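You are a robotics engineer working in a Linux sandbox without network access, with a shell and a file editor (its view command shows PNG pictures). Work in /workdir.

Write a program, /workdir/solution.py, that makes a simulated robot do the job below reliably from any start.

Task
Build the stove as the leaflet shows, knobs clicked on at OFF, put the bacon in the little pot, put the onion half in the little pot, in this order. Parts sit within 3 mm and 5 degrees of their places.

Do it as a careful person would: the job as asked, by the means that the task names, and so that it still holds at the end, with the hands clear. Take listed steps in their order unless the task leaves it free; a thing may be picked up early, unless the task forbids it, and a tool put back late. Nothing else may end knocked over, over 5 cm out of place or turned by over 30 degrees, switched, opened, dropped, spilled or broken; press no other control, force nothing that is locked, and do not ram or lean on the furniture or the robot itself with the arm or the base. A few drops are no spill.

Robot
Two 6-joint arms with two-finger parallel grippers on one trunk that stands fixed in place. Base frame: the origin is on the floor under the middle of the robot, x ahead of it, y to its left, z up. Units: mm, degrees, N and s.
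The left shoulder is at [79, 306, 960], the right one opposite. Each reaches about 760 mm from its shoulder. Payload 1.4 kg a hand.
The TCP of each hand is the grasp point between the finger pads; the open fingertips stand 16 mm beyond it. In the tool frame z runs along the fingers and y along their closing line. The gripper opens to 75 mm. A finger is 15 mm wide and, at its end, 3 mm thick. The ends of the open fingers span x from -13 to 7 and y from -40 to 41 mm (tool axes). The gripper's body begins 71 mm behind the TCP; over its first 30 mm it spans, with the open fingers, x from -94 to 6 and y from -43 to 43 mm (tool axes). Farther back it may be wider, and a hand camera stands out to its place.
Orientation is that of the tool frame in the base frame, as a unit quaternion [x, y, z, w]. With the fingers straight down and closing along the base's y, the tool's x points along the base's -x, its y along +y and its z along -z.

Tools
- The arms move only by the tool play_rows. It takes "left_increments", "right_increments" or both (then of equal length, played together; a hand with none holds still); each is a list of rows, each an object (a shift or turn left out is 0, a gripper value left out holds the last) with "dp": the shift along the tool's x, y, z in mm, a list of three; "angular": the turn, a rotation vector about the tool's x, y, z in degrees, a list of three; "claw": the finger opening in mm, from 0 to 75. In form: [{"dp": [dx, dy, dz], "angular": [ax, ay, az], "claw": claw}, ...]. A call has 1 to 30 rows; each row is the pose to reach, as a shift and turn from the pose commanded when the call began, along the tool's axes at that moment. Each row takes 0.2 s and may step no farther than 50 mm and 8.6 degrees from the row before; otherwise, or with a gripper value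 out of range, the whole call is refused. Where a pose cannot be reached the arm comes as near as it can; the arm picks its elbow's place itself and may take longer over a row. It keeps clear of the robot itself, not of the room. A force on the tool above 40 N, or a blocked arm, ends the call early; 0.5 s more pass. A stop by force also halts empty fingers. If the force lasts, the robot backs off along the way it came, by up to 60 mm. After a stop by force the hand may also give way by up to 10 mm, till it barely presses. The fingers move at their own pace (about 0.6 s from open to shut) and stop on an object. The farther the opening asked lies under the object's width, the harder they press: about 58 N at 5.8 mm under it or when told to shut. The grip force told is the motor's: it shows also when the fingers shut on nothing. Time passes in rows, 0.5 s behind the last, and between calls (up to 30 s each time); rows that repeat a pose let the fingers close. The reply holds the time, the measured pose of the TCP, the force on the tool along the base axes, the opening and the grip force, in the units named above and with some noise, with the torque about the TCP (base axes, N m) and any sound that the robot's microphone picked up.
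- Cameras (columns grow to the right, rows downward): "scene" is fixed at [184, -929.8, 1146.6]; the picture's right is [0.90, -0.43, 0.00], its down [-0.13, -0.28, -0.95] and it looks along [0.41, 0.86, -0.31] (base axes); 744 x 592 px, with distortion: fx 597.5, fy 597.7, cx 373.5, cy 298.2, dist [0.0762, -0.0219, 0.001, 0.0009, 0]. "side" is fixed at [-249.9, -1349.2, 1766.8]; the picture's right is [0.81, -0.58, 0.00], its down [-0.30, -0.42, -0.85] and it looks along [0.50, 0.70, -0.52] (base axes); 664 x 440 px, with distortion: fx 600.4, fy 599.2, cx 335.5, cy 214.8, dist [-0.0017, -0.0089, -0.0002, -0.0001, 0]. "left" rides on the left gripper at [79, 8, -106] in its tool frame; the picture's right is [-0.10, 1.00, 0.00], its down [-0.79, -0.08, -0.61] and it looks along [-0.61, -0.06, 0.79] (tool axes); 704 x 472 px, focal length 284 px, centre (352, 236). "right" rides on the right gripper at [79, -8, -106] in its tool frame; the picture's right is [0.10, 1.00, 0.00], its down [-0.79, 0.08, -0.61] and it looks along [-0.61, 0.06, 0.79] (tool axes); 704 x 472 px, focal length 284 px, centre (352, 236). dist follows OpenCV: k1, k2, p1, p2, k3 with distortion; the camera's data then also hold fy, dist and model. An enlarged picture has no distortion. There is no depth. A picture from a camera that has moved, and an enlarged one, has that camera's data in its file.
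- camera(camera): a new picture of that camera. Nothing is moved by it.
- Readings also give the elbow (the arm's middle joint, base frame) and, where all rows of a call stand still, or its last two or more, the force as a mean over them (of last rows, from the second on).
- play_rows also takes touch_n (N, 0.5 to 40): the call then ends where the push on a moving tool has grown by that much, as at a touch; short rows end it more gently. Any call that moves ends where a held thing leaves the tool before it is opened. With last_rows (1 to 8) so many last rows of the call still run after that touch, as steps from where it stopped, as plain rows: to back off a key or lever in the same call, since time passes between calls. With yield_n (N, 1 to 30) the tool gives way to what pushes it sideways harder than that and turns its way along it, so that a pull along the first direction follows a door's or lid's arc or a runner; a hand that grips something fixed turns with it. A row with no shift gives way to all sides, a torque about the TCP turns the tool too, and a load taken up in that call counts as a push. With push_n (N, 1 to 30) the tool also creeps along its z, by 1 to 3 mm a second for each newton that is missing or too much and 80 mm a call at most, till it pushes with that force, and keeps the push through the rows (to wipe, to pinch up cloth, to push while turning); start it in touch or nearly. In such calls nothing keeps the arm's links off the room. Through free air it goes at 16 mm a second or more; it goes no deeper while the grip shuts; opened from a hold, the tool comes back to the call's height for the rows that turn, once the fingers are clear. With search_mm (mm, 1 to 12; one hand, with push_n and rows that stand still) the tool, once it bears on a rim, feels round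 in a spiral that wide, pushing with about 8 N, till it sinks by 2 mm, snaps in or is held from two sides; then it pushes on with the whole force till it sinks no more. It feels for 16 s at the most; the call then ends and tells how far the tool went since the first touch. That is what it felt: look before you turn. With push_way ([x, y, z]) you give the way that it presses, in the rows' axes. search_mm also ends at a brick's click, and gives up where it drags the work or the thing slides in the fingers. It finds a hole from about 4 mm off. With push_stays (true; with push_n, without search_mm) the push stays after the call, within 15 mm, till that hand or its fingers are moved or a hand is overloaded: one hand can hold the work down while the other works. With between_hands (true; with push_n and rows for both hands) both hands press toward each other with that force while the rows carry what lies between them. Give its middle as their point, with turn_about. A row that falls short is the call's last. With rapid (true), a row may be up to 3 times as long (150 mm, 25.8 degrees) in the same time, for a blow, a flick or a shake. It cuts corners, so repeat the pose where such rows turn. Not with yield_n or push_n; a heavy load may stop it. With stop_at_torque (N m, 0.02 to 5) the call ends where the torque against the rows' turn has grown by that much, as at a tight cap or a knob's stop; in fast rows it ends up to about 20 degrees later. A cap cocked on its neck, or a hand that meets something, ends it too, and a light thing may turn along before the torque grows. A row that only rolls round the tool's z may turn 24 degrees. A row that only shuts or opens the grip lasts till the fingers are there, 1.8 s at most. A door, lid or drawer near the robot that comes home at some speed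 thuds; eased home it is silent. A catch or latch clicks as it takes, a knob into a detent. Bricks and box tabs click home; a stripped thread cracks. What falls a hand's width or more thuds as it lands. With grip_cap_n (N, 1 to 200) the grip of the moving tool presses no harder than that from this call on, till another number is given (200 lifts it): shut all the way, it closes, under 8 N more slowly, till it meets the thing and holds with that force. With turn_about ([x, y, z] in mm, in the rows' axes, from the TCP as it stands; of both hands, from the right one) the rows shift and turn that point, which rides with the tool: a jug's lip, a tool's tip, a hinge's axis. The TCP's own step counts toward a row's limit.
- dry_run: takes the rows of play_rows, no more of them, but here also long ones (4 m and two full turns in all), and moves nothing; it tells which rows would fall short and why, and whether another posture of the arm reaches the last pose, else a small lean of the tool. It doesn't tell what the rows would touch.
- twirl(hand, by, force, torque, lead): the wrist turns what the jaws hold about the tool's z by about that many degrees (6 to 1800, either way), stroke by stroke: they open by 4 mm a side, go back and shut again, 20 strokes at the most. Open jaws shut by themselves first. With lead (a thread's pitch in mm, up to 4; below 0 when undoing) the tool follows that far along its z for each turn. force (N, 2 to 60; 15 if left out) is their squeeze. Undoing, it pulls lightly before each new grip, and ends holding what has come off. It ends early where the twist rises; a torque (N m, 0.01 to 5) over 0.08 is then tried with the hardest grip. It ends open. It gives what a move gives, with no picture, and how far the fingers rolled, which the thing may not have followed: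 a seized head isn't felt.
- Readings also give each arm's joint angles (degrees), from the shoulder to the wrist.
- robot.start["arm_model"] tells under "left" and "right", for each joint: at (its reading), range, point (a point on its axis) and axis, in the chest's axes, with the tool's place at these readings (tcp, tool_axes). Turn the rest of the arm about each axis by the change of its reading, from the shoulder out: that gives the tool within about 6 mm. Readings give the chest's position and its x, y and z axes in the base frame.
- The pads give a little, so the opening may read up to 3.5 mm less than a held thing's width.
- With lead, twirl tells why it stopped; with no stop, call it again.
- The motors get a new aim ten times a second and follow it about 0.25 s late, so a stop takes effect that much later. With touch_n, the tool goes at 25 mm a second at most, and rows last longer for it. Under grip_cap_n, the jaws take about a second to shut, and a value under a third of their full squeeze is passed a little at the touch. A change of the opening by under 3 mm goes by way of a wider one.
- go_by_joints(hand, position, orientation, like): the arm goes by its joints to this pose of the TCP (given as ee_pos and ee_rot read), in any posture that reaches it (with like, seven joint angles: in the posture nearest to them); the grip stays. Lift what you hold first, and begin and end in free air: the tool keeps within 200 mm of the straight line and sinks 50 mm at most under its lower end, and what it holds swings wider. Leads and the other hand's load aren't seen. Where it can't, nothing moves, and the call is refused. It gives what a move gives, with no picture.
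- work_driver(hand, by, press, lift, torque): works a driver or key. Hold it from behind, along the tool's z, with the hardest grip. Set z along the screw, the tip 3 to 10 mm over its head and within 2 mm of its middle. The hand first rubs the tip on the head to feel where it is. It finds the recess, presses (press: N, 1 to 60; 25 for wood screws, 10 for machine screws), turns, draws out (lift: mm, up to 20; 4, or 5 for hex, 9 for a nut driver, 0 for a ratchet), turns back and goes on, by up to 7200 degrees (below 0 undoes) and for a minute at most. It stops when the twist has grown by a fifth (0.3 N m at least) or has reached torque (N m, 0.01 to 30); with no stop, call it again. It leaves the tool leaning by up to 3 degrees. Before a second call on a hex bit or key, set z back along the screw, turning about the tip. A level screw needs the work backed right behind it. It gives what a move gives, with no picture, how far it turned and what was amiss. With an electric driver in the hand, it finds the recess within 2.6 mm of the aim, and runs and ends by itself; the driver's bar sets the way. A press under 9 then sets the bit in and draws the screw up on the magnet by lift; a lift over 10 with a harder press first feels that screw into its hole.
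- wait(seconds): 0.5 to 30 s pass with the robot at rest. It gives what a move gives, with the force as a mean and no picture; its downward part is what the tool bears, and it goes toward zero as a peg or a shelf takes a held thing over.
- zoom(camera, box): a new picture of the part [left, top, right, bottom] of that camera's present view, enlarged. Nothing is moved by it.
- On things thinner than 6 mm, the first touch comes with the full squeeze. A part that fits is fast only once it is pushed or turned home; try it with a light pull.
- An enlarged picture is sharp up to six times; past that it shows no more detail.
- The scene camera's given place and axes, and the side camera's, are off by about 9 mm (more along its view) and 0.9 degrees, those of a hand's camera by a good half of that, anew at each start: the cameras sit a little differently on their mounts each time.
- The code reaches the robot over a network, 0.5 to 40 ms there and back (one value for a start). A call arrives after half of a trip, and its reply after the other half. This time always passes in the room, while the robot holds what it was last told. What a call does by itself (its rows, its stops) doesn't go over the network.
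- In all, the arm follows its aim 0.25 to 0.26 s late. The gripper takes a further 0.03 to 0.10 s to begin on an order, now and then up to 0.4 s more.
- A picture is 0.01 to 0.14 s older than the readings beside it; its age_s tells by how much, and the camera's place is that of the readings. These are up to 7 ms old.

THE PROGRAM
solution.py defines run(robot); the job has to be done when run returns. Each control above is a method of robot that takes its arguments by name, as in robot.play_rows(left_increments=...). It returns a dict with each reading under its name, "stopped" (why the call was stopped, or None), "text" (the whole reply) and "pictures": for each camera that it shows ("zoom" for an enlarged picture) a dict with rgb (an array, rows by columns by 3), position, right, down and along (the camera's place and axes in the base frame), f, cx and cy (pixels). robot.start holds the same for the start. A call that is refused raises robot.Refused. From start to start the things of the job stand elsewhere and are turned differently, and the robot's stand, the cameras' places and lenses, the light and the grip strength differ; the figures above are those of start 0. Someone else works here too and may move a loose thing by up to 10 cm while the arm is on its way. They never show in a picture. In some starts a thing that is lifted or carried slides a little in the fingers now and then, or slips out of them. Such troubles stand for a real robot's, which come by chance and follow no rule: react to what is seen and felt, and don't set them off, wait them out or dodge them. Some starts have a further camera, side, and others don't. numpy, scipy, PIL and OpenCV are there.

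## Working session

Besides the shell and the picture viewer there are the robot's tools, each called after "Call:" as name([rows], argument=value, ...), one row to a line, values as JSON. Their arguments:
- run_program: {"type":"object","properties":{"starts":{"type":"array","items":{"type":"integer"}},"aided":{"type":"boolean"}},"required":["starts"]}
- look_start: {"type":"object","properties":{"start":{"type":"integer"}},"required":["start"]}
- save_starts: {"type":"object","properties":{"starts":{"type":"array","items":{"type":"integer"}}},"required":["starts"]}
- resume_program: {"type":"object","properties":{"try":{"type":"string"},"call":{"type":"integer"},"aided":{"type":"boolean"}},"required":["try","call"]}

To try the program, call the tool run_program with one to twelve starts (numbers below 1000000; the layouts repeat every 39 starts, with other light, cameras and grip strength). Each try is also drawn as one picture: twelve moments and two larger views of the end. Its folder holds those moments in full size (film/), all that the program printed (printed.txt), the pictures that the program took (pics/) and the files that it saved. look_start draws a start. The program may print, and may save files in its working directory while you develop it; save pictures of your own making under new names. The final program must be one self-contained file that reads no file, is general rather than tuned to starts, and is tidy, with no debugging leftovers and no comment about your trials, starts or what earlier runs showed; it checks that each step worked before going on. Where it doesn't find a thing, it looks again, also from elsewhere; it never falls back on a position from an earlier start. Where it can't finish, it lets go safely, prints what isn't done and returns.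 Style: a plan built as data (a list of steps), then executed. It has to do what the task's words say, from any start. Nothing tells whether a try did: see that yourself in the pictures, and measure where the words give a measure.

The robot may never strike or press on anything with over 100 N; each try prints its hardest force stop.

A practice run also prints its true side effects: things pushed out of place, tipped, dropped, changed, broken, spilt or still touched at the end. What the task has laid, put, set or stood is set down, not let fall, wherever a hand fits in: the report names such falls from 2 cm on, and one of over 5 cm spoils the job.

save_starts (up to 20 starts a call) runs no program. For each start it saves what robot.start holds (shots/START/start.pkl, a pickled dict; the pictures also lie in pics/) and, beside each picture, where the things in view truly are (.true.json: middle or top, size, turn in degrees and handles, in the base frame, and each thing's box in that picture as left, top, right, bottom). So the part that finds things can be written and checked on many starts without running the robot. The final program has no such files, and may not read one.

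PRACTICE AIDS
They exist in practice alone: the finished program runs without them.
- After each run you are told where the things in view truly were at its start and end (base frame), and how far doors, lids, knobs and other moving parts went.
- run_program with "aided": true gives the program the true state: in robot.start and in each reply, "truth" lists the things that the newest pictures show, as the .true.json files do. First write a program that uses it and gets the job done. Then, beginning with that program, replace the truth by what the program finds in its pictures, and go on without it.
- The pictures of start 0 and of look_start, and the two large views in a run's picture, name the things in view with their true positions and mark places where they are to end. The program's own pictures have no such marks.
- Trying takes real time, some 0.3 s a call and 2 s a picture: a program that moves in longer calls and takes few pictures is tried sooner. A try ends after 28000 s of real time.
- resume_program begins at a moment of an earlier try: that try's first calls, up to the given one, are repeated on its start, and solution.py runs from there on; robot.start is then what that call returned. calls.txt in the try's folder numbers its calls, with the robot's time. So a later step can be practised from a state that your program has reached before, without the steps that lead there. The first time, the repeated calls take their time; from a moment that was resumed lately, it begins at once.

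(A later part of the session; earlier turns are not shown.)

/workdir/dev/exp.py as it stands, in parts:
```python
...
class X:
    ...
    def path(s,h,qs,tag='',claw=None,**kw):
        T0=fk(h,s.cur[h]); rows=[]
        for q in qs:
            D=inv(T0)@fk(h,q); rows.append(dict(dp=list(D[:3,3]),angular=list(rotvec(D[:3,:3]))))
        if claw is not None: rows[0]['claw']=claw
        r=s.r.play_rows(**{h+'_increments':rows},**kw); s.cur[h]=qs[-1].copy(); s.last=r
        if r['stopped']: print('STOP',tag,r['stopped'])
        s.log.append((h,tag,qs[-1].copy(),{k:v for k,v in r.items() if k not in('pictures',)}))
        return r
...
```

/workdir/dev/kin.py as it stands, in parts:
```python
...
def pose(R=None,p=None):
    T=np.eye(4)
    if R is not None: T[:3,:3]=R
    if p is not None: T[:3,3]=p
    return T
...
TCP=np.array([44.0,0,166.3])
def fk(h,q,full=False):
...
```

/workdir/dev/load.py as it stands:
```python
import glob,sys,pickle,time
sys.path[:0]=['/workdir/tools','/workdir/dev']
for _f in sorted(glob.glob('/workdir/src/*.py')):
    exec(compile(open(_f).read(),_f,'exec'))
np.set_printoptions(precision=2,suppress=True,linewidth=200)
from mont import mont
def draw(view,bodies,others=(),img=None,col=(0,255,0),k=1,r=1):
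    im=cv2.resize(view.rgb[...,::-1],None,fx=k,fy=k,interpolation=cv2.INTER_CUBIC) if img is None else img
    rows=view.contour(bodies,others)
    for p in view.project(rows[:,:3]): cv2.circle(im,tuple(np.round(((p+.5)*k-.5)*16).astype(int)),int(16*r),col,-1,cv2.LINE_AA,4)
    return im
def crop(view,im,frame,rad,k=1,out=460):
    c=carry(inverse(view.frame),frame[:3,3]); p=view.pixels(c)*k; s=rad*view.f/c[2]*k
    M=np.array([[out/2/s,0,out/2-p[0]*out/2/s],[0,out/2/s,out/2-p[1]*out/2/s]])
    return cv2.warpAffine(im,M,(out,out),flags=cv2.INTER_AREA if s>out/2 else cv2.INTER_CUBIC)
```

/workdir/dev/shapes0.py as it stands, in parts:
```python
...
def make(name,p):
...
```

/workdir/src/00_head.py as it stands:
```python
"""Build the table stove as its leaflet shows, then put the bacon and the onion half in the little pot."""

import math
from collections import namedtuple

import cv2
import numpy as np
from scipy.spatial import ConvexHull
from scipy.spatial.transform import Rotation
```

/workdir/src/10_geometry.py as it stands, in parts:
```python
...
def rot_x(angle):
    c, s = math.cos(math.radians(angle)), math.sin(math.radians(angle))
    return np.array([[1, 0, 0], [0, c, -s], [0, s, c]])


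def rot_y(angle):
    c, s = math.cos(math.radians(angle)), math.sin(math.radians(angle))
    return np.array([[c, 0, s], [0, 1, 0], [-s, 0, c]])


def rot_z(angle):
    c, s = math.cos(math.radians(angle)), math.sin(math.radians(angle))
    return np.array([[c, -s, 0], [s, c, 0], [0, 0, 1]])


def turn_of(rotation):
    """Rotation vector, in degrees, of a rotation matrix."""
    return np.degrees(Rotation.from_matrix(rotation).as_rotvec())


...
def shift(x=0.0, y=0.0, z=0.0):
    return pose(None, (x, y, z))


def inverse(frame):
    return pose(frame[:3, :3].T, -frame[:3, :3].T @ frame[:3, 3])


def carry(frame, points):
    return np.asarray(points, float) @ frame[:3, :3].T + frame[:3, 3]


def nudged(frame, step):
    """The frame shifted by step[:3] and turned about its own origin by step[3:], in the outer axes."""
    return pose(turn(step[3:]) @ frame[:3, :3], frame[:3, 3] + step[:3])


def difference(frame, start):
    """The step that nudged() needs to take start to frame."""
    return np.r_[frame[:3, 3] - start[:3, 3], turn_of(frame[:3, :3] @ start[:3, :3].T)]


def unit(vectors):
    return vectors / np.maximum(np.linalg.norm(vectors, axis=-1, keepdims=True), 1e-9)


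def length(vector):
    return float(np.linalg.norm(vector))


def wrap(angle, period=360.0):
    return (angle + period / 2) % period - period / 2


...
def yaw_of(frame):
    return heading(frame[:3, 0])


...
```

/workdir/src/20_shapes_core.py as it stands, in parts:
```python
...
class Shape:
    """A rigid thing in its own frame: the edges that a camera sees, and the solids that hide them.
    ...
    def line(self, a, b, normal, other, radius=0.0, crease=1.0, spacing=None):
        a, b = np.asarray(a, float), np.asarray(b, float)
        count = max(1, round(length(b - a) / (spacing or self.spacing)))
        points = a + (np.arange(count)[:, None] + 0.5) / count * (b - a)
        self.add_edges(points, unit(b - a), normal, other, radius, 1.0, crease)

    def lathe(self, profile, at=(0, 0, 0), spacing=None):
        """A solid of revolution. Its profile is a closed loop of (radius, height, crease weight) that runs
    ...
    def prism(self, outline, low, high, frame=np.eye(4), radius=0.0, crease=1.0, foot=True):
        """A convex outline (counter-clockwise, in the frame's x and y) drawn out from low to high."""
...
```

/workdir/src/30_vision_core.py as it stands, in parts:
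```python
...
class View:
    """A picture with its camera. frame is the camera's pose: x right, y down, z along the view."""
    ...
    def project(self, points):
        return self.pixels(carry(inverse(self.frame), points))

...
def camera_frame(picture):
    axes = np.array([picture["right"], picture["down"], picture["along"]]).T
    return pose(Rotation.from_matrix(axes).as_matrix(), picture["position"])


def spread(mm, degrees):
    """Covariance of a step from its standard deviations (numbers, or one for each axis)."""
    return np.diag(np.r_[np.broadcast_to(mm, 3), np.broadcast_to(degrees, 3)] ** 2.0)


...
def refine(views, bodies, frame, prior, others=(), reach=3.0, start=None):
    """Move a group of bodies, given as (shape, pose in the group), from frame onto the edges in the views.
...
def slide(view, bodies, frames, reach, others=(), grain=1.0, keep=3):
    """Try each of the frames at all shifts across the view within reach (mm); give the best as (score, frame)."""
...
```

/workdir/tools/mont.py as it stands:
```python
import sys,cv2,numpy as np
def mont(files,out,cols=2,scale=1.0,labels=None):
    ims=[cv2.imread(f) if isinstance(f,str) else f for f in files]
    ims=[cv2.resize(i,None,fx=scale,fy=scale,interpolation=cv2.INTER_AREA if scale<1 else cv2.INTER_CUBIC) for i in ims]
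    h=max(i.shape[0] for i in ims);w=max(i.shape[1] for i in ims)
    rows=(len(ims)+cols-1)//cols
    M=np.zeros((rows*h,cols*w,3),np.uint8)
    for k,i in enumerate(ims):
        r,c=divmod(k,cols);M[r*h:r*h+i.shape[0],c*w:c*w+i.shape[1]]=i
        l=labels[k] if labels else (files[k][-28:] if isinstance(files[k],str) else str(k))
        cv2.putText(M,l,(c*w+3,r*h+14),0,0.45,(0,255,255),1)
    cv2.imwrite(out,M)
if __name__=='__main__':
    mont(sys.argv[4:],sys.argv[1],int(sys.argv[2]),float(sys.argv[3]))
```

View /workdir/view/m.png

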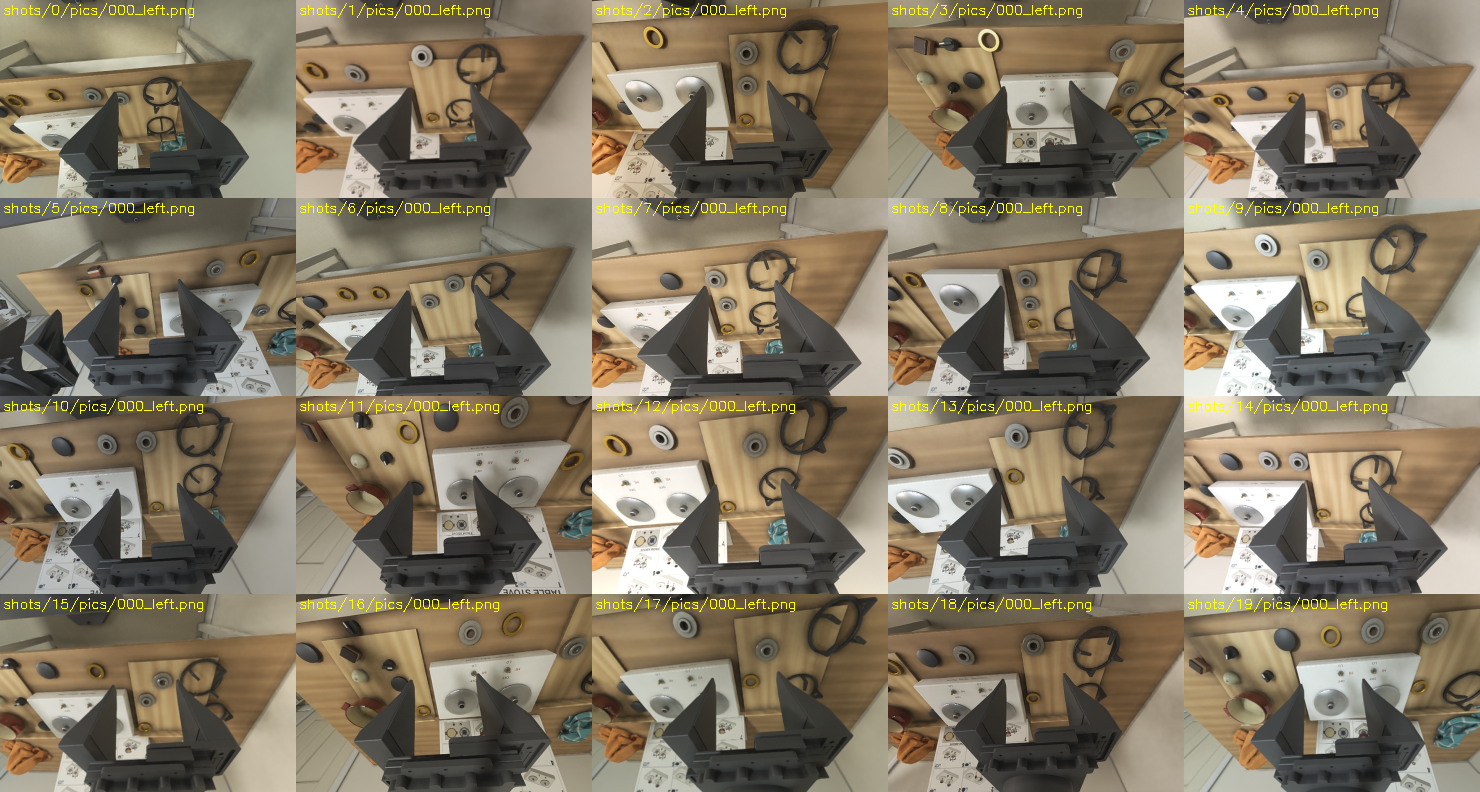

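```bash
cd /workdir
python - <<'E'
import pickle
d=pickle.load(open('/workdir/shots/5/start.pkl','rb'))
print(d.keys()); print(d['arm_model']['left']); print({k:(v if k!='rgb' else v.shape) for k,v in d['pictures']['left'].items()})
for s in range(20):
    d=pickle.load(open(f'/workdir/shots/{s}/start.pkl','rb')); print(s,d['left_ee_pos'],d['right_ee_pos'],d['chest position'],d['left_width'],d['left_joint angles'])
log,pics,start=pickle.load(open('/workdir/runs/006_start9/log.pkl','rb'))
import numpy as np
for p in pics[:4]: print({k:(np.round(v,4) if k not in('rgb','h','tag') else '') for k,v in p.items() if k not in('truth','read')},p['rgb'].shape)
E
```

```text
dict_keys(['stopped', 'text', 'clock', 'left_ee_pos', 'left_ee_rot', 'left_wrist_force', 'left_wrist_torque', 'left_width', 'left_finger_force', 'left_joint angles', 'left_elbow', 'right_ee_pos', 'right_ee_rot', 'right_wrist_force', 'right_wrist_torque', 'right_width', 'right_finger_force', 'right_joint angles', 'right_elbow', 'chest position', 'chest axes', 'pictures', 'arm_model'])
{'at': [41.12, 10.73, 0.0, 86.26, 82.81, 89.28, 40.48], 'range': [[-148.0, 173.0], [-88.0, 118.0], [0.0, 0.0], [2.0, 175.0], [-88.0, 88.0], [2.0, 178.0], [-118.0, 118.0]], 'point': [[60.0, 300.0, -40.9], [75.0, 286.8, 0.0], [75.0, 286.8, 0.0], [112.1, 254.5, 259.4], [300.8, 89.8, 289.1], [330.7, 63.6, 215.3], [300.8, 89.2, 179.8]], 'axis': [[0.0, 0.0, -1.0], [0.6577, 0.7533, 0.0], [0.0, 0.0, 0.0], [0.6577, 0.7533, 0.0], [0.6577, 0.7533, 0.0], [0.7533, -0.6577, 0.0036], [0.0056, 0.0119, 0.9999]], 'slides': [False, False, False, False, False, False, False], 'tcp': [256.0, 88.1, 49.1], 'tool_axes': [[-0.9999, 0.0113, 0.0055], [0.0113, 0.9999, -0.0119], [-0.0056, -0.0119, -0.9999]]}
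{'position': array([ 177.8,   98.7, 1115.9]), 'right': array([ 0.109 ,  0.9939, -0.0121]), 'down': array([ 0.7899, -0.0791,  0.6081]), 'along': array([ 0.6035, -0.0758, -0.7938]), 'f': 283.8, 'cx': 352.0, 'cy': 236.0, 'age_s': 0.042, 'rgb': (472, 704, 3)}
0 [304.3, 392.3, 981.1] [285.6, -271.0, 979.7] [-0.0, -0.1, 959.9] 75.0 [-17.7, 6.9, 0.0, 97.1, 76.3, 90.2, -17.1]
1 [296.1, 403.9, 979.9] [291.2, -265.5, 979.0] [-0.0, -0.1, 960.0] 75.2 [-20.1, 6.4, 0.0, 98.0, 76.2, 90.5, -19.6]
2 [290.8, 413.1, 971.1] [305.5, -248.2, 1020.3] [0.0, -0.1, 960.1] 75.3 [-22.1, 6.4, 0.0, 100.0, 74.5, 90.6, -21.4]
3 [330.9, 214.1, 978.9] [317.0, -107.1, 980.0] [-0.0, 0.2, 959.9] 75.1 [15.0, 12.0, 0.0, 91.6, 76.6, 89.4, 14.7]
4 [260.8, 460.9, 977.9] [305.9, -127.7, 980.3] [0.0, 0.0, 959.9] 75.1 [-33.1, 5.4, 0.0, 99.6, 75.8, 90.5, -32.4]
5 [255.9, 88.4, 1009.3] [310.8, -119.7, 979.6] [0.2, 0.2, 959.9] 75.0 [41.1, 10.7, 0.0, 86.3, 82.8, 89.3, 40.5]
6 [286.8, 426.5, 978.1] [318.1, -232.0, 1005.4] [0.1, 0.1, 960.0] 75.0 [-24.9, 6.2, 0.0, 98.6, 75.6, 90.3, -24.3]
7 [292.9, 415.4, 976.3] [285.7, -170.9, 1010.4] [-0.1, 0.0, 960.0] 74.8 [-22.4, 6.5, 0.0, 98.6, 75.4, 90.6, -21.9]
8 [297.5, 400.7, 978.7] [317.8, -299.8, 980.6] [-0.2, -0.0, 960.1] 75.1 [-19.5, 6.7, 0.0, 97.9, 76.3, 90.6, -18.7]
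9 [294.5, 406.1, 979.4] [353.2, -235.9, 979.9] [0.0, 0.1, 960.1] 74.9 [-20.6, 6.5, 0.0, 98.1, 76.3, 90.6, -20.0]
10 [274.5, 447.8, 1019.3] [305.3, -131.3, 980.5] [0.1, 0.0, 960.0] 75.3 [-29.5, 5.8, 0.0, 89.5, 84.2, 90.5, -28.8]
11 [296.6, 154.5, 979.8] [256.7, -85.9, 1013.4] [-0.2, 0.1, 960.0] 74.9 [27.6, 9.6, 0.0, 94.2, 76.2, 90.3, 27.2]
12 [295.0, 408.2, 977.0] [309.5, -288.4, 979.3] [-0.0, 0.1, 960.0] 75.0 [-21.0, 6.7, 0.0, 98.4, 75.7, 90.5, -20.3]
13 [312.9, 361.6, 980.4] [281.0, -276.5, 981.3] [-0.2, 0.1, 960.0] 75.1 [-11.7, 7.7, 0.0, 96.5, 76.9, 90.2, -11.2]
14 [298.8, 409.2, 980.8] [278.9, -182.6, 1011.1] [0.1, -0.1, 960.3] 74.9 [-21.1, 6.7, 0.0, 97.3, 76.0, 90.2, -20.6]
15 [243.3, 486.7, 976.7] [263.9, -71.1, 1010.7] [0.1, 0.1, 960.1] 74.8 [-39.2, 5.4, 0.0, 99.8, 75.4, 90.4, -38.7]
16 [271.8, 4.4, 982.9] [329.8, -370.6, 980.0] [0.2, -0.1, 960.1] 74.9 [49.3, 26.8, 0.0, 70.6, 82.2, 90.3, 48.4]
17 [282.1, 434.5, 978.2] [293.3, -154.8, 980.1] [-0.1, -0.0, 960.1] 75.1 [-26.8, 6.6, 0.0, 98.2, 76.2, 90.2, -26.2]
18 [273.0, 448.0, 979.6] [289.9, -163.9, 979.7] [-0.2, 0.0, 959.8] 75.3 [-29.8, 5.3, 0.0, 99.2, 75.5, 90.3, -29.1]
19 [295.3, 152.7, 980.2] [248.8, -107.0, 1027.8] [-0.0, -0.2, 960.1] 75.1 [27.4, 9.6, 0.0, 94.2, 76.3, 89.2, 27.0]
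{'position': array([217.6, 253.8, 934.4]), 'right': array([ 0.422 ,  0.9066, -0.0041]), 'down': array([ 0.711 , -0.3281,  0.6219]), 'along': array([ 0.5625, -0.2653, -0.7831]), 'f': np.float64(283.8), 'cx': np.float64(352.0), 'cy': np.float64(236.0), 'age_s': np.float64(0.09), 'rgb': '', 'h': '', 'tag': ''} (472, 704, 3)
{'position': array([217.7, 253.8, 934.3]), 'right': array([ 0.422 ,  0.9066, -0.004 ]), 'down': array([ 0.7107, -0.328 ,  0.6223]), 'along': array([ 0.5629, -0.2655, -0.7828]), 'f': np.float64(1080.1), 'cx': np.float64(357.7), 'cy': np.float64(532.8), 'age_s': np.float64(0.12), 'rgb': '', 'h': '', 'tag': ''} (472, 704, 3)
{'position': array([234.9, 324.6, 891. ]), 'right': array([0.9018, 0.4307, 0.0336]), 'down': array([ 0.2391, -0.5625,  0.7916]), 'along': array([ 0.3598, -0.7058, -0.6102]), 'f': np.float64(283.8), 'cx': np.float64(352.0), 'cy': np.float64(236.0), 'age_s': np.float64(0.116), 'rgb': '', 'h': '', 'tag': ''} (472, 704, 3)
{'position': array([235. , 324.6, 891. ]), 'right': array([0.9018, 0.4307, 0.0337]), 'down': array([ 0.2389, -0.5624,  0.7916]), 'along': array([ 0.3599, -0.7058, -0.6101]), 'f': np.float64(999.8), 'cx': np.float64(367.9), 'cy': np.float64(457.9), 'age_s': np.float64(0.092), 'rgb': '', 'h': '', 'tag': ''} (472, 704, 3)
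```

```bash
cd /workdir; cp src/20_shapes_core.py /tmp/20_old.py
cat > src/40_kinematics.py <<'E'
# ---------------------------------------------------------------- the arm's geometry

SIDES = {"left": 1, "right": -1}
SHOULDER = np.array([60.0, 300.0, 960.0])
SHOULDER_LINK, UPPER_ARM, FOREARM, WRIST_LINK, FOREARM_BEND = 20.0, 264.0, 252.24, 74.0, 103.76
WRIST_TO_TCP = np.array([44.0, 0.0, 166.3])
STRETCHED = FOREARM_BEND - 90
LOWEST = np.array([-145.0, -85.0, STRETCHED + 10, -85.0, 6.0, -115.0])
HIGHEST = np.array([170.0, 115.0, 165.0, 85.0, 174.0, 115.0])


def shoulder(side):
    return SHOULDER * [1, side, 1]


def pointing(azimuth, tilt):
    """Tool axes with the fingers down, leant by tilt towards the azimuth and closing across it."""
    return rot_z(azimuth) @ rot_y(180 - tilt)


def chain(side, joints):
    """The tool's pose, and a point on each joint's axis with that axis."""
    swing = rot_z(-side * joints[0])
    points = [shoulder(side), shoulder(side) + swing[:, 0] * SHOULDER_LINK]
    points.append(points[1] + swing @ rot_y(joints[1])[:, 2] * UPPER_ARM)
    points.append(points[2] + swing @ rot_y(joints[1] + joints[2] - FOREARM_BEND)[:, 0] * FOREARM)
    pitched = swing @ rot_y(joints[1] + joints[2] + joints[3])
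    points += [points[3] + pitched[:, 2] * WRIST_LINK] * 2
    rotation = pitched @ rot_x(-side * (joints[4] - 90)) @ rot_z(-side * joints[5])
    axes = [-side * UP, *[swing[:, 1]] * 3, -side * pitched[:, 0], -side * rotation[:, 2]]
    return pose(rotation, points[4] + rotation @ WRIST_TO_TCP), np.array(points), np.array(axes)


def forward(side, joints):
    return chain(side, joints)[0]


def jacobian(side, joints, point):
    """How a point that rides with the tool shifts and turns for each degree of each joint."""
    _, points, axes = chain(side, joints)
    return np.c_[np.radians(np.cross(axes, point - points)), axes].T


def backward(side, tools):
    """Joint angles for one tool pose or an array of them. Out of reach, the elbow comes out below STRETCHED."""
    rotation = tools[..., :3, :3]
    wrist = tools[..., :3, 3] - rotation @ WRIST_TO_TCP - shoulder(side)
    swing = np.arctan2(wrist[..., 1], wrist[..., 0])
    cos, sin = np.cos(swing)[..., None], np.sin(swing)[..., None]
    out = cos * rotation[..., 0, :] + sin * rotation[..., 1, :]
    across = cos * rotation[..., 1, :] - sin * rotation[..., 0, :]
    pitch = np.arctan2(out[..., 2], rotation[..., 2, 2]) % (2 * math.pi)
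    sway, roll = -np.arcsin(np.clip(across[..., 2], -1, 1)), np.arctan2(across[..., 0], across[..., 1])
    far = np.hypot(wrist[..., 0], wrist[..., 1]) - SHOULDER_LINK - WRIST_LINK * np.sin(pitch)
    high = wrist[..., 2] - WRIST_LINK * np.cos(pitch)
    bend = (far ** 2 + high ** 2 - UPPER_ARM ** 2 - FOREARM ** 2) / (2 * UPPER_ARM * FOREARM)
    elbow = np.arccos(np.clip(bend, -1, 1))
    lift = np.arctan2(far, high) - np.arctan2(FOREARM * np.sin(elbow), UPPER_ARM + FOREARM * np.cos(elbow))
    joints = np.degrees(np.stack([-side * swing, lift, elbow, pitch - lift - elbow, -side * sway, -side * roll], -1))
    joints[..., 2] -= 100 * np.maximum(bend - 1, 0)
    return joints + [0, 0, STRETCHED, -STRETCHED, 90, 0]


def spare_travel(joints):
    """Degrees left to the nearest joint limit; below zero where a pose cannot be reached."""
    return np.minimum(joints - LOWEST, HIGHEST - joints).min(-1)


def weight_torques(side, joints, load=0.0):
    """Torques (N m) on the joints from the arm's own weight and from a load (N) at the TCP."""
    tool, points, axes = chain(side, joints)
    places = [points[1:3].mean(0), points[2:4].mean(0), points[3], points[4], carry(tool, [-44, 0, -120]), tool[:3, 3]]
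    torques = np.zeros(6)
    for place, weight, last in zip(places, (11.8, 9.8, 3.9, 3.9, 8.8, load), (2, 3, 4, 5, 6, 6)):
        torques[:last] += (axes[:last] * np.cross(UP, place - points[:last])).sum(1) * weight / 1000
    return torques


E
cat > /tmp/t.py <<'E'
exec(open('/workdir/dev/load.py').read())
import kin
exec(open('/workdir/dev/t_reg.py').read().split('for (s,h),L')[0])
rng=np.random.default_rng(0)
for h in SIDES:
    for i in range(3):
        q=np.array([0,40,80,30,90,0])+rng.uniform(-1,1,6)*[60,30,40,40,40,110]; s=SIDES[h]
        T=forward(s,q); print(np.abs(T-kin.fk(h,q)).max().round(6),np.abs(backward(s,T)-q).max().round(6),weight_torques(s,q)-torques(h,q))
t=time.time()
for i in range(1000): weight_torques(s,q)
print(time.time()-t)
E
python /tmp/t.py
```

```text
0.0 0.0 [ 0.   -0.03 -0.02 -0.   -0.    0.  ]
0.0 0.0 [ 0.   -0.03 -0.02  0.    0.   -0.  ]
0.0 0.0 [ 0.   -0.03 -0.03 -0.    0.    0.  ]
0.0 0.0 [ 0.   -0.03 -0.02 -0.01 -0.   -0.  ]
0.0 0.0 [ 0.   -0.02 -0.01  0.    0.    0.  ]
0.0 0.0 [ 0.   -0.03 -0.02 -0.    0.   -0.  ]
0.15860271453857422
```

```bash
cd /workdir; cat > src/25_things.py <<'E'
# ---------------------------------------------------------------- the things of the job

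# What the hand has to keep clear of: a rounded rectangle (or only its wall), solid from its top downward.
Block = namedtuple("Block", "frame top half radius wall", defaults=((0.0, 0.0), 0.0, 0.0))

# A kind of part. Its frame lies in the middle of its underside. It looks the same after a turn by period
# (0 if round). holds lists (tool pose, width between the fingers, cost); colours lists (points, colour).
Kind = namedtuple("Kind", "name shape blocks radius height period weight holds colours")

HOME = np.eye(4)
TILTS = (-20, -10, 0, 8, 16, 22, 28, 33, 37, 41, 44, 47, 50, 53)
STOVE_HEIGHT, STOVE_HALF = 52.0, (165.0, 105.0)
BURNERS, STEMS = ((-82.0, 28.0), (82.0, 28.0)), ((-45.0, -76.0), (45.0, -76.0))
BOARD_HALF, BOARD_HEIGHT, BOARD_WALL = (160.0, 130.0), 9.0, (10.0, 39.0)
POT_FLOOR, POT_FLOOR_RADIUS = 4.0, 52.0


def holds(azimuths, width, tip_heights, outward=0.0, aside=0.0, cost=0.0):
    """Tool poses round a part, with the pads at a place given along and across the tool's azimuth."""
    result = []
    for azimuth, tilt, (rank, tip) in itertools.product(azimuths, TILTS, enumerate(tip_heights)):
        axes = pointing(azimuth, tilt)
        height = tip + 5.5 * math.cos(math.radians(tilt)) + 6.0 * abs(math.sin(math.radians(tilt)))
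        pad = rot_z(azimuth) @ [outward, aside, height]
        result.append((pose(axes, pad - 10.5 * axes[:, 2]), width, cost + 1.5 * rank))
    return result


def circle(radius, height, count=16):
    angles = (np.arange(count) + 0.5) * 2 * math.pi / count
    return np.c_[radius * np.cos(angles), radius * np.sin(angles), np.full(count, height)]


def stove_shape():
    shape = Shape(5).box((-165, 165), (-104.8, 104.8), (-45, 0), radius=4, crease=0, foot=False)
    for x, y in BURNERS:
        shape.lathe([(0, 0, -1), (54.9, 0, 0.5), (54.9, 3.6, 0.3), (53.1, 4.9, 0), (0, 4.9, -1)], (x, y, 0), 3)
        shape.lathe([(0, 4.9, -1), (9.9, 4.9, 0), (9.9, 17, 0.5), (7.2, 19.2, 1), (0, 19.2, -1)], (x, y, 0), 1.5)
    for x, y in STEMS:
        shape.lathe([(0, 0, -1), (7.9, 0, 1), (7.9, 3, 1), (2.9, 3, -1), (2.9, 14.9, 0), (2, 16, 0), (0, 16, -1)],
                    (x, y, 0), 1.5)
    return shape


def board_shape():
    (x, y), (thickness, height) = BOARD_HALF, BOARD_WALL
    return Shape(6).box((-x, x), (-y, y), (0, BOARD_HEIGHT)).box((x - thickness, x), (-y, y), (0, height), foot=False)


def knob_kind():
    shape = Shape(1.5).lathe([(0, 0, -1), (16, 0, 1), (16, 13.9, 0.5), (14.7, 15.6, 0.5), (0, 15.6, -1)])
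    shape.box((-4.1, 4.1), (-15.25, 15.25), (13.6, 26.9), radius=1.2, crease=0.2, foot=False)
    pointer = [(-1.5, 1.9, 26.9), (1.5, 1.9, 26.9), (1.5, 14.2, 26.9), (-1.5, 14.2, 26.9)]
    for i in range(4):
        shape.line(pointer[i - 1], pointer[i], UP, UP, crease=2, spacing=1)
    return Kind("knob", shape, [Block(HOME, 27, radius=16)], 16, 27, 360, 0.2, holds(ALL_ROUND, 32, (3, 6)),
                [(circle(16.1, 7), "black"), (circle(11, 15.7), "black")])


def base_kind():
    shape = Shape(2).lathe([(10.4, 0, -1), (28.5, 0, 0.5), (28.5, 11, 1), (16.2, 11, 0.7), (16.2, 16.2, 1),
                            (14.8, 18, 1), (10.4, 18, 1)])
    return Kind("alloy base", shape, [Block(HOME, 18, radius=28.5)], 28.5, 18, 0, 0.6, holds(ALL_ROUND, 57, (3, 5)),
                [(circle(23, 11.1), "grey")])


def ring_kind():
    shape = Shape(2).lathe([(16.6, 0, 0.5), (25, 0, 0.5), (25, 11.35, 0.5), (24.6, 12, 0.5), (17.5, 12, 1),
                            (16.6, 10.9, 1)])
    return Kind("brass ring", shape, [Block(HOME, 12, radius=25.5)], 25.5, 12, 0, 0.8, holds(ALL_ROUND, 50, (3, 5)),
                [(circle(21, 12.1), "brass"), (circle(25.1, 3), "brass")])


def cover_kind():
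    shape = Shape(2).lathe([(0, 0, -1), (15, 0, -1), (15, 4.5, -1), (28, 4.5, 1), (28, 11.25, 0.5),
                            (27.7, 12.5, 0.3), (0, 14, -1)])
    return Kind("black cover", shape, [Block(HOME, 14, radius=28)], 28, 14, 0, 1.0, holds(ALL_ROUND, 56, (3, 5)),
                [(circle(22, 13.2), "black"), (circle(8, 14), "black")])


def support_kind():
    shape, blocks = Shape(3).lathe([(55.7, 0, 0), (62.5, 0, 0), (62.5, 6.7, 0.2), (55.7, 6.7, 0.2)]), []
    diagonals = (45, 135, 225, 315)
    for angle in diagonals:
        upright = pose(rot_z(angle) @ rot_x(90))
        shape.prism([(55.9, 6.7), (62, 6.7), (62, 49.4), (55.9, 49.4)], -3.2, 3.2, upright, 0.5, 0)
        shape.prism([(30.8, 42.6), (56.9, 33.3), (56.9, 49.4), (30.8, 49.4)], -3.2, 3.2, upright, 0.5, 0)
        blocks.append(Block(pose(rot_z(angle)) @ shift(46.4), 50, (15.6, 3.2)))
    blocks.append(Block(HOME, 7, radius=59.1, wall=3.4))
    return Kind("pan support", shape, blocks, 62.5, 50, 90, 2.0,
                holds(diagonals, 6.4, (31,), outward=-53) + holds(diagonals, 6.4, (31,), outward=50, cost=0.5),
                [(circle(59.1, 6.8, 24), "black")])


def pot_kind():
    shape = Shape(4).lathe([(0, 0, -1), (54.8, 0, 0), (58.8, 8.1, 0), (60.2, 51.8, -1), (61.2, 52.3, 0),
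                            (61.2, 54.3, 0), (60.2, 54.8, 0), (58.3, 53.8, 1.5), (55.8, 4, -1), (0, 4, -1)])
    blocks = [Block(HOME, 55, radius=59, wall=2.2), Block(HOME, POT_FLOOR, radius=59)]
    for angle in (0, 180):
        shape.box((56, 78), (-17.4, 17.4), (41, 49.3), frame=pose(rot_z(angle)), radius=2, crease=0)
        blocks.append(Block(pose(rot_z(angle)) @ shift(69), 49.3, (9, 17.4)))
    off_handles = [azimuth for azimuth in range(0, 360, 5) if abs(wrap(azimuth, 180)) <= 55]
    return Kind("little pot", shape, blocks, 78, 55, 180, 3.0,
                holds(off_handles, 3.5, (38,), aside=59.3) + holds(off_handles, 3.5, (38,), aside=-59.3),
                [(circle(59.6, 25, 24), "red"), (circle(57.4, 42, 24), "cream")])


def bacon_kind(x, y, height):
    shape = Shape(1.5).box((-x / 2, x / 2), (-y / 2, y / 2), (0, height), radius=2.5, crease=0)
    tips = (height / 2 - 7, height - 12)
    return Kind("bacon", shape, [Block(HOME, height, (x / 2, y / 2))], math.hypot(x, y) / 2, height, 180, 0.3,
                holds((0, 180), y, tips) + holds((90, 270), x, tips), [])


def onion_kind():
    dome = [(22 * math.cos(a), 4.5 + 23.7 * math.sin(a), 0) for a in np.radians(range(0, 90, 12))]
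    shape = Shape(2).lathe([(0, 0, -1), (21, 0, 1), *dome, (3.5, 28.2, 1), (0, 28.2, -1)])
    return Kind("onion half", shape, [Block(HOME, 28, radius=22)], 22, 28, 0, 0.3, holds(ALL_ROUND, 44, (2.5, 4.5)),
                [(circle(19, 17.2), "cream"), (circle(12, 24.8), "cream")])


ALL_ROUND = range(0, 360, 10)
STOVE, BOARD = stove_shape(), board_shape()
KNOB, BASE, RING, COVER, SUPPORT, POT, ONION = (
    make() for make in (knob_kind, base_kind, ring_kind, cover_kind, support_kind, pot_kind, onion_kind))
BACON, BACON_ON_SIDE, BACON_ON_END = bacon_kind(38, 30, 27), bacon_kind(38, 27, 30), bacon_kind(30, 27, 38)
KINDS = (KNOB, BASE, RING, COVER, SUPPORT, POT, ONION, BACON, BACON_ON_SIDE, BACON_ON_END)


E
cat > src/45_gripper.py <<'E'
# ---------------------------------------------------------------- the gripper

# A finger's corners in the tool frame, with y counted from its pad.
FINGER_FRONT = np.array([(6, 0, 14.1), (6, 2.6, 14.1), (5.6, 7.6, -11.9), (6.6, 23.5, -52.9)])
FINGER_BACK = np.array([(-6.8, 0, 14.1), (-43.5, 1.7, -28.2), (-95, 0, -53)])
OPEN = 75.0


def on_finger(points, width, side):
    return (np.asarray(points, float) + [0, width / 2, 0]) * [1, side, 1]


def finger_edges(width):
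    """The edges of both fingers that the hand's camera sees."""
    shape, facing = Shape(1.5), (1, 0, -1)
    for side in (-1, 1):
        corners = on_finger(np.vstack([FINGER_BACK[1::-1], FINGER_FRONT]), width, side)
        for i in range(5):
            shape.line(corners[i], corners[i + 1], facing, facing, spacing=0.7 if i == 2 else None)
    return shape


def gripper_mask(view, tool, width):
    """The pixels that the hand itself covers."""
    hulls = [list(itertools.product((-95, 8), (-62, 62), (-62, -100)))]
    for side in (-1, 1):
        waist = [FINGER_FRONT[2], (6, 0, -12), (-30, 0, -12)]
        hulls.append(on_finger([*FINGER_FRONT[:2], FINGER_BACK[0], *waist], width, side))
        hulls.append(on_finger([*waist, FINGER_FRONT[3], (6, 0, -62), (6, 23, -72), *FINGER_BACK[1:], (-95, 0, -62)],
                               width, side))
    mask = np.ones(view.rgb.shape[:2], np.uint8)
    for hull in hulls:
        pixels = np.clip(view.project(carry(tool, hull)), -20000, 20000).astype(np.int32)
        cv2.fillConvexPoly(mask, cv2.convexHull(pixels), 0)
    return (cv2.distanceTransform(mask, cv2.DIST_L2, 3) < view.f / 90 + 1).astype(np.uint8)


def camera_mount(picture, nominal, width):
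    """The camera's true pose in the tool frame, from where the open fingers show in its picture."""
    view, fingers = View(picture, nominal), [(finger_edges(width), HOME)]
    depths = [pose(None, nominal[:3, 2] * depth) for depth in range(-12, 13, 3)]
    fits = [refine([view], fingers, HOME, spread(5, 0.4), reach=1.5, start=frame)
            for _, frame in slide(view, fingers, depths, 14, grain=0.5, keep=4)]
    best = max(fits, key=lambda fit: fit.score)
    return best.score, inverse(best.frame) @ nominal


def hand_points(width):
    """Rows of point (tool frame) and padding that stand for the hand with its camera."""
    rows = []
    for side in (-1, 1):
        for z in (16, 11, 5, -2, -10, -19, -29, -40, -52):
            thickness = np.interp(-z, -FINGER_FRONT[1:, 2], FINGER_FRONT[1:, 1]) + 0.4
            back = np.interp(-z, (-16, 28, 53), FINGER_BACK[:, 0])
            section = [(6, 0, z), (6, thickness, z), (back, 1.5, z)]
            if z < 0:
                section += [(6, thickness / 2, z), (back / 2, thickness / 2, z)]
            rows += [(*point, 0.0) for point in on_finger(section, width, side)]
    rows += [(x, y, -66, 6) for x in (2, -44, -90) for y in (-56, -28, 0, 28, 56)]
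    rows += [(x, 0, -113, 12) for x in (20, 40, 60)]
    rows += [(87 + x, y, -111 + z, 4) for x, z in ((-16, -2), (16, 2), (2, -16), (-2, 16)) for y in (-19, 0, 19)]
    return np.array(rows + [(-44, 0, z, 40) for z in (-110, -166, -240)])


E
cat > src/50_arm.py <<'E'
# ---------------------------------------------------------------- where the arms truly are

class Calibration:
    """A Kalman filter for the stove's place and for all that the motors' readings leave out.

    Each arm has 24 numbers: joint offsets, its footing, its tool's fitting, and offsets that hold for the
    present posture alone. Every sight of the stove corrects them, and the stove's top defines the level.
    """

    LASTING = [1, 1, 1, 2.2, 2.8, 1.2] + [6, 5, 2, 0.3, 0.8, 0.3] + [0.5, 0.5, 0.5, 0.2, 0.2, 0.15]
    PASSING = np.array([0.06, 0.04, 0.04, 0.07, 0.08, 0.07])
    STOVE_DOUBT = np.array([100.0, 100.0, 10.0, 20.0])

    def __init__(self):
        self.state = np.zeros(52)
        self.covariance = np.diag(np.r_[self.STOVE_DOUBT, np.tile(np.r_[self.LASTING, self.PASSING], 2)] ** 2)

    @staticmethod
    def share(side):
        return slice(4, 28) if side > 0 else slice(28, 52)

    def errors(self, side):
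        return self.state[self.share(side)].reshape(4, 6)

    @property
    def stove(self):
        return pose(rot_z(self.state[3]), self.state[:3])

    def put_stove(self, frame):
        """Forget where the stove stood and start from this pose."""
        self.state[:4] = *frame[:3, 3], yaw_of(frame)
        self.covariance[:4] = self.covariance[:, :4] = 0
        self.covariance[:4, :4] = np.diag(self.STOVE_DOUBT ** 2)

    def moved(self, side, travel):
        kept = 0.95 * math.exp(-travel / 25)
        passing = slice(self.share(side).stop - 6, self.share(side).stop)
        self.state[passing] *= kept
        self.covariance[passing] *= kept
        self.covariance[:, passing] *= kept
        self.covariance[passing, passing] += (1 - kept ** 2) * np.diag(self.PASSING ** 2)

    def sensitivity(self, view):
        """How the stove's pose as the view places it, less its estimate, changes with each number."""
        arm, point = view.arm, self.state[:3]
        joints = view.angles + arm.offsets
        tool, by_joints = arm.pose_of(joints), jacobian(arm.side, joints, point)

        def rigid(origin, axes):
            return np.block([[axes, np.radians(np.cross(axes.T, point - origin).T)], [np.zeros((3, 3)), axes]])

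        result = np.zeros((6, 52))
        result[[0, 1, 2, 5], [0, 1, 2, 3]] = -1
        result[:, self.share(arm.side)] = np.hstack(
            [by_joints, rigid(shoulder(arm.side), np.eye(3)), rigid(tool[:3, 3], tool[:3, :3]), by_joints])
        return result

    def doubt(self, view):
        """Covariance of where the stove will show in the view."""
        rates = self.sensitivity(view)
        return rates @ self.covariance @ rates.T

    def absorb(self, view, fit):
        seen, before = inverse(view.frame) @ fit.frame, self.state.copy()
        for _ in range(3):
            miss, rates = difference(view.arm.place(view).frame @ seen, self.stove), self.sensitivity(view)
            gain = self.covariance @ rates.T @ np.linalg.inv(rates @ self.covariance @ rates.T + fit.covariance)
            self.state = before - gain @ (miss - rates @ (self.state - before))
        self.covariance -= gain @ rates @ self.covariance
        self.covariance = (self.covariance + self.covariance.T) / 2
        view.arm.place(view)


# ---------------------------------------------------------------- moving an arm

class Trouble(Exception):
    """A step did not go as planned; the arm has to draw back and look again."""


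class Arm:
    """One arm, steered joint by joint so that each joint's friction, play and sag can be made up for."""

    FRICTION, FRICTION_PER_TORQUE = np.array([0.3, 0.24, 0.33, 0.62, 0.67, 0.72]), np.array([0, 0.11, 0.09, 0.3, 0, 0])
    BIAS = np.array([0.0, -0.14, -0.14, -0.04, 0.0, 0.0])
    PLAY = np.array([0.17, 0.05, 0.01, 0.02, 0.08, 0.06])
    SAG = np.array([0.0, 0.06, 0.0, 0.72, 0.68, 0.0])
    GIVE = np.array([0.72, 0.72, 0.72, 1.4, 5.7, 5.7])
    LEAST_STEP = np.array([0.12, 0.35, 0.5, 0.4, 0.3, 0.4])

    def __init__(self, robot, hand, calibration):
        self.robot, self.hand, self.side, self.calibration = robot, hand, SIDES[hand], calibration
        self.load, self.slack, self.order = 0.0, np.zeros(6), None
        self.motors = backward(self.side, self.reading(robot.start))
        self.width = robot.start[hand + "_width"]
        picture = robot.start["pictures"][hand]
        self.nominal_mount = inverse(self.reading(robot.start)) @ camera_frame(picture)
        self.mount_score, self.mount = camera_mount(picture, self.nominal_mount, self.width)

    def reading(self, reply):
        return pose(Rotation.from_quat(reply[self.hand + "_ee_rot"]).as_matrix(), reply[self.hand + "_ee_pos"])

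    def turned_to(self, motors):
        self.slack = np.clip(self.slack - (motors - self.motors), -self.PLAY, self.PLAY)
        self.motors = motors

    @property
    def offsets(self):
        errors = self.calibration.errors(self.side)
        return errors[0] + errors[3]

    @property
    def angles(self):
        return self.motors + self.slack + self.SAG * weight_torques(self.side, self.motors, self.load)

    @property
    def joints(self):
        return self.angles + self.offsets

    @property
    def tool(self):
        return self.pose_of(self.joints)

    def ends(self):
        errors, foot = self.calibration.errors(self.side), pose(None, shoulder(self.side))
        return nudged(foot, errors[1]) @ inverse(foot), nudged(HOME, errors[2])

    def pose_of(self, joints):
        footing, fitting = self.ends()
        return footing @ forward(self.side, joints) @ fitting

    def joints_for(self, tools):
        footing, fitting = self.ends()
        return backward(self.side, inverse(footing) @ tools @ inverse(fitting))

    def spare(self, joints):
        return spare_travel(joints - self.offsets)

    def nearly(self, tool):
        """Joints for a pose, with the tool leant outward by as much as it takes to reach there."""
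        outward = unit((tool[:3, 3] - shoulder(self.side)) * [1, 1, 0])
        for lean in range(30):
            joints = self.joints_for(nudged(tool, np.r_[0, 0, 0, np.cross(outward, UP) * lean]))
            if joints[2] > LOWEST[2] + 3 and joints[3] < HIGHEST[3]:
                break
        return np.clip(joints, LOWEST + self.offsets, HIGHEST + self.offsets)

    def upright(self, tool, first, last):
        """Joint waypoints straight above a pose, from one height to another."""
        heights = np.linspace(first, last, 2 + int(abs(last - first) / 15))
        return [self.nearly(shift(z=height) @ tool) for height in heights]

    def note(self, reply):
        before = self.motors
        self.turned_to(backward(self.side, self.reading(reply)))
        self.width, self.reply = reply[self.hand + "_width"], reply
        return np.abs(self.motors - before).sum()

    def anchor(self, motors=None):
        """Give the arm an order in absolute terms, from which all later rows count."""
        motors = np.clip(self.motors if motors is None else motors, LOWEST, HIGHEST)
        tool = forward(self.side, motors)
        reply = self.robot.go_by_joints(
            hand=self.hand, position=tool[:3, 3].tolist(), like=np.insert(motors, 2, 0.0).tolist(),
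            orientation=Rotation.from_matrix(tool[:3, :3]).as_quat().tolist())
        self.calibration.moved(self.side, self.note(reply))
        self.order = None if reply["stopped"] else motors

    def play(self, orders, claw=None, **options):
        """Play joint orders, one for each row, or more where a step is too long for a row."""
        if self.order is None:
            raise Trouble("the arm was stopped")
        steps = []
        for start, end in zip([self.order, *orders], orders):
            step = difference(forward(self.side, end), forward(self.side, start))
            count = max(1, math.ceil(max(length(step[:3]) / 48, length(step[3:]) / 8.3)))
            steps += [start + (end - start) * (k + 1) / count for k in range(count)]
        for chunk in np.array_split(steps, math.ceil(len(steps) / 24)):
            origin = inverse(forward(self.side, self.order))
            moves = [origin @ forward(self.side, order) for order in chunk]
            rows = [{"dp": move[:3, 3].tolist(), "angular": turn_of(move[:3, :3]).tolist()} for move in moves]
            if claw is not None:
                rows[0]["claw"] = float(claw)
            reply = self.robot.play_rows(**{self.hand + "_increments": rows}, **options)
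            self.calibration.moved(self.side, self.note(reply))
            self.order = None if reply["stopped"] else chunk[-1]
            if reply["stopped"]:
                raise Trouble(f"the {self.hand} arm was stopped: {reply['stopped']}")

    def follow(self, path, rest=1, push=0.0, **options):
        """Follow joint angles row by row, each joint ordered ahead by what its friction will take."""
        now, ways, orders = self.joints, np.zeros(6), []
        for joints in path:
            moving = (np.sign(joints - now) * ways > 0) | (np.abs(joints - now) > 0.4 * self.LEAST_STEP)
            ways, now = np.where(moving, np.sign(joints - now), ways), np.where(moving, joints, now)
            torques = weight_torques(self.side, now, self.load)
            motors = now - self.offsets - self.SAG * torques + np.where(ways, ways * self.PLAY, -self.slack)
            friction = self.FRICTION + self.FRICTION_PER_TORQUE * np.abs(torques)
            burden = weight_torques(self.side, now, self.load - push) - weight_torques(self.side, now)
            orders.append(motors + ways * friction + self.BIAS - self.GIVE * burden)
        self.play(orders + orders[-1:] * rest, **options)
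        self.slack = np.where(ways, -ways * self.PLAY, self.slack)
        self.calibration.moved(self.side, np.abs(np.diff(path, axis=0)).sum())
        debug_follow(self, motors, ways, path)  #DBG

    def timed(self, waypoints, pace):
        """Rows along joint waypoints at pace mm a row, starting and ending gently."""
        dense = np.vstack([np.linspace(a, b, 4, endpoint=False) for a, b in zip(waypoints, waypoints[1:])]
                          + [waypoints[-1]])
        tools = [forward(self.side, joints) for joints in dense]
        steps = [difference(a, b) for a, b in zip(tools[1:], tools)]
        rows = np.cumsum([0] + [max(length(step[:3]), 5.8 * length(step[3:]), 1e-6) / pace for step in steps])
        speeds = np.arange(math.ceil(rows[-1] + 1.5)) + 0.5
        speeds = np.minimum(np.minimum(speeds, speeds[::-1]) / 1.8, 1)
        marks = np.cumsum(speeds) / speeds.sum() * rows[-1]
        return list(np.stack([np.interp(marks, rows, column) for column in dense.T], 1))

    def glide(self, *legs, **options):
        """Move along legs, each given as (joint waypoints, pace)."""
        path = [self.joints]
        for waypoints, pace in legs:
            path += self.timed([path[-1], *waypoints], pace)
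        self.follow(path[1:], **options)

    def place(self, view):
        view.frame = self.pose_of(view.angles + self.offsets) @ self.mount
        return view

    def look(self, at=None, size=None):
        """A picture from the hand: all of its view, or size mm round a point."""
        if at is None:
            picture = self.robot.camera(camera=self.hand)["pictures"][self.hand]
        else:
            lens = self.robot.start["pictures"][self.hand]
            whole = np.array(lens["rgb"].shape[1::-1])
            local = carry(inverse(self.tool @ self.mount), at)
            half = whole / 2 * np.clip(lens["f"] * size / max(local[2], 1.0) / whole[1], 1 / 6, 1)
            middle = np.clip(local[:2] / max(local[2], 1.0) * lens["f"] + whole / 2, half, whole - half)
            box = np.r_[middle - half, middle + half].round().astype(int).tolist()
            picture = self.robot.zoom(camera=self.hand, box=box)["pictures"]["zoom"]
        self.turned_to(backward(self.side, camera_frame(picture) @ inverse(self.nominal_mount)))
        view = View(picture)
        view.arm, view.angles = self, self.angles
        view.blind = gripper_mask(self.place(view), self.tool, self.width)
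        debug_look(self, view, picture)  #DBG
        return view


E
sed -i 's/^import math$/import itertools\nimport math/' src/00_head.py
cat > tools/build.py <<'E'
import glob,sys
final='final' in sys.argv
extra=[a for a in sys.argv[1:] if a.endswith('.py')]
text=''.join(open(f).read() for f in sorted(glob.glob('/workdir/src/*.py')))
if final: text=''.join(l for l in text.splitlines(True) if not l.rstrip().endswith('#DBG')).rstrip()+'\n'
else: text+='\n\n'+open('/workdir/dev/debug.py').read()+''.join('\n\n'+open(f).read() for f in extra)
open('/workdir/solution.py','w').write(text); compile(text,'solution.py','exec'); print(len(text.splitlines()),'lines')
E
cat > dev/debug.py <<'E'
import pickle,time
np.set_printoptions(precision=2,suppress=True,linewidth=200)
DBG=dict(follow=[],looks=[],notes=[])
def debug_follow(arm,motors,ways,path):
    DBG['follow'].append(dict(h=arm.hand,want=motors,ways=ways,got=arm.motors.copy(),order=arm.order.copy(),path=np.array(path),load=arm.load,clock=arm.reply['clock'],force=arm.reply[arm.hand+'_wrist_force']))
def debug_look(arm,view,picture):
    view.index=len(DBG['looks'])
    DBG['looks'].append(dict(h=arm.hand,pic={k:(v if k!='rgb' else cv2.imencode('.png',v)[1]) for k,v in picture.items()},angles=view.angles,frame=view.frame.copy(),width=arm.width,mount=arm.mount,tool=arm.tool))
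def debug_save(robot,**more):
    pickle.dump(dict(DBG,start=robot.start,**more),open('log.pkl','wb'))
E
cat >> dev/load.py <<'E'
exec(open('/workdir/dev/debug.py').read())
def getlog(run):
    L=pickle.load(open(glob.glob(f'/workdir/runs/{run}/log.pkl')[0],'rb'))
    return L
def logview(L,i):
    l=L['looks'][i]; p=dict(l['pic'],rgb=cv2.imdecode(l['pic']['rgb'],1)); v=View(p,l['frame']); v.blind=gripper_mask(v,l['frame']@inverse(l['mount']),l['width']); v.angles=l['angles']; v.index=i; v.l=l; return v
E
cat > /tmp/t.py <<'E'
exec(open('/workdir/dev/load.py').read())
class R: pass
ims=[]
for s in range(20):
    r=R(); r.start=pickle.load(open(f'/workdir/shots/{s}/start.pkl','rb')); c=Calibration()
    for h in SIDES:
        t=time.time(); a=Arm(r,h,c); print(s,h,round(a.mount_score,2),difference(a.mount,a.nominal_mount),round(time.time()-t,2),end=' | ')
        if s in(0,5):
            v=View(r.start['pictures'][h],a.mount); m=gripper_mask(v,HOME,75); im=v.rgb[...,::-1].copy(); im[cv2.Canny(m*255,50,100)>0]=(0,255,0); ims.append(im)
    print()
cv2.imwrite('/workdir/view/m.png',np.vstack([np.hstack(ims[:2]),np.hstack(ims[2:])]))
E
python /tmp/t.py
```

```text
Traceback (most recent call last):
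  File "/tmp/t.py", line 1, in <module>
    exec(open('/workdir/dev/load.py').read())
    ~~~~^^^^^^^^^^^^^^^^^^^^^^^^^^^^^^^^^^^^^
  File "<string>", line 4, in <module>
  File "/workdir/src/25_things.py", line 124, in <module>
    KNOB, BASE, RING, COVER, SUPPORT, POT, ONION = (
    ^^^^^^^^^^^^^^^^^^^^^^^^^^^^^^^^^^^^^^^^^^^^
  File "/workdir/src/25_things.py", line 125, in <genexpr>
    make() for make in (knob_kind, base_kind, ring_kind, cover_kind, support_kind, pot_kind, onion_kind))
    ~~~~^^
  File "/workdir/src/25_things.py", line 56, in knob_kind
    return Kind("knob", shape, [Block(HOME, 27, radius=16)], 16, 27, 360, 0.2, holds(ALL_ROUND, 32, (3, 6)),
                                                                               ~~~~~^^^^^^^^^^^^^^^^^^^^^^^
  File "/workdir/src/25_things.py", line 22, in holds
    axes = pointing(azimuth, tilt)
           ^^^^^^^^
NameError: name 'pointing' is not defined
```

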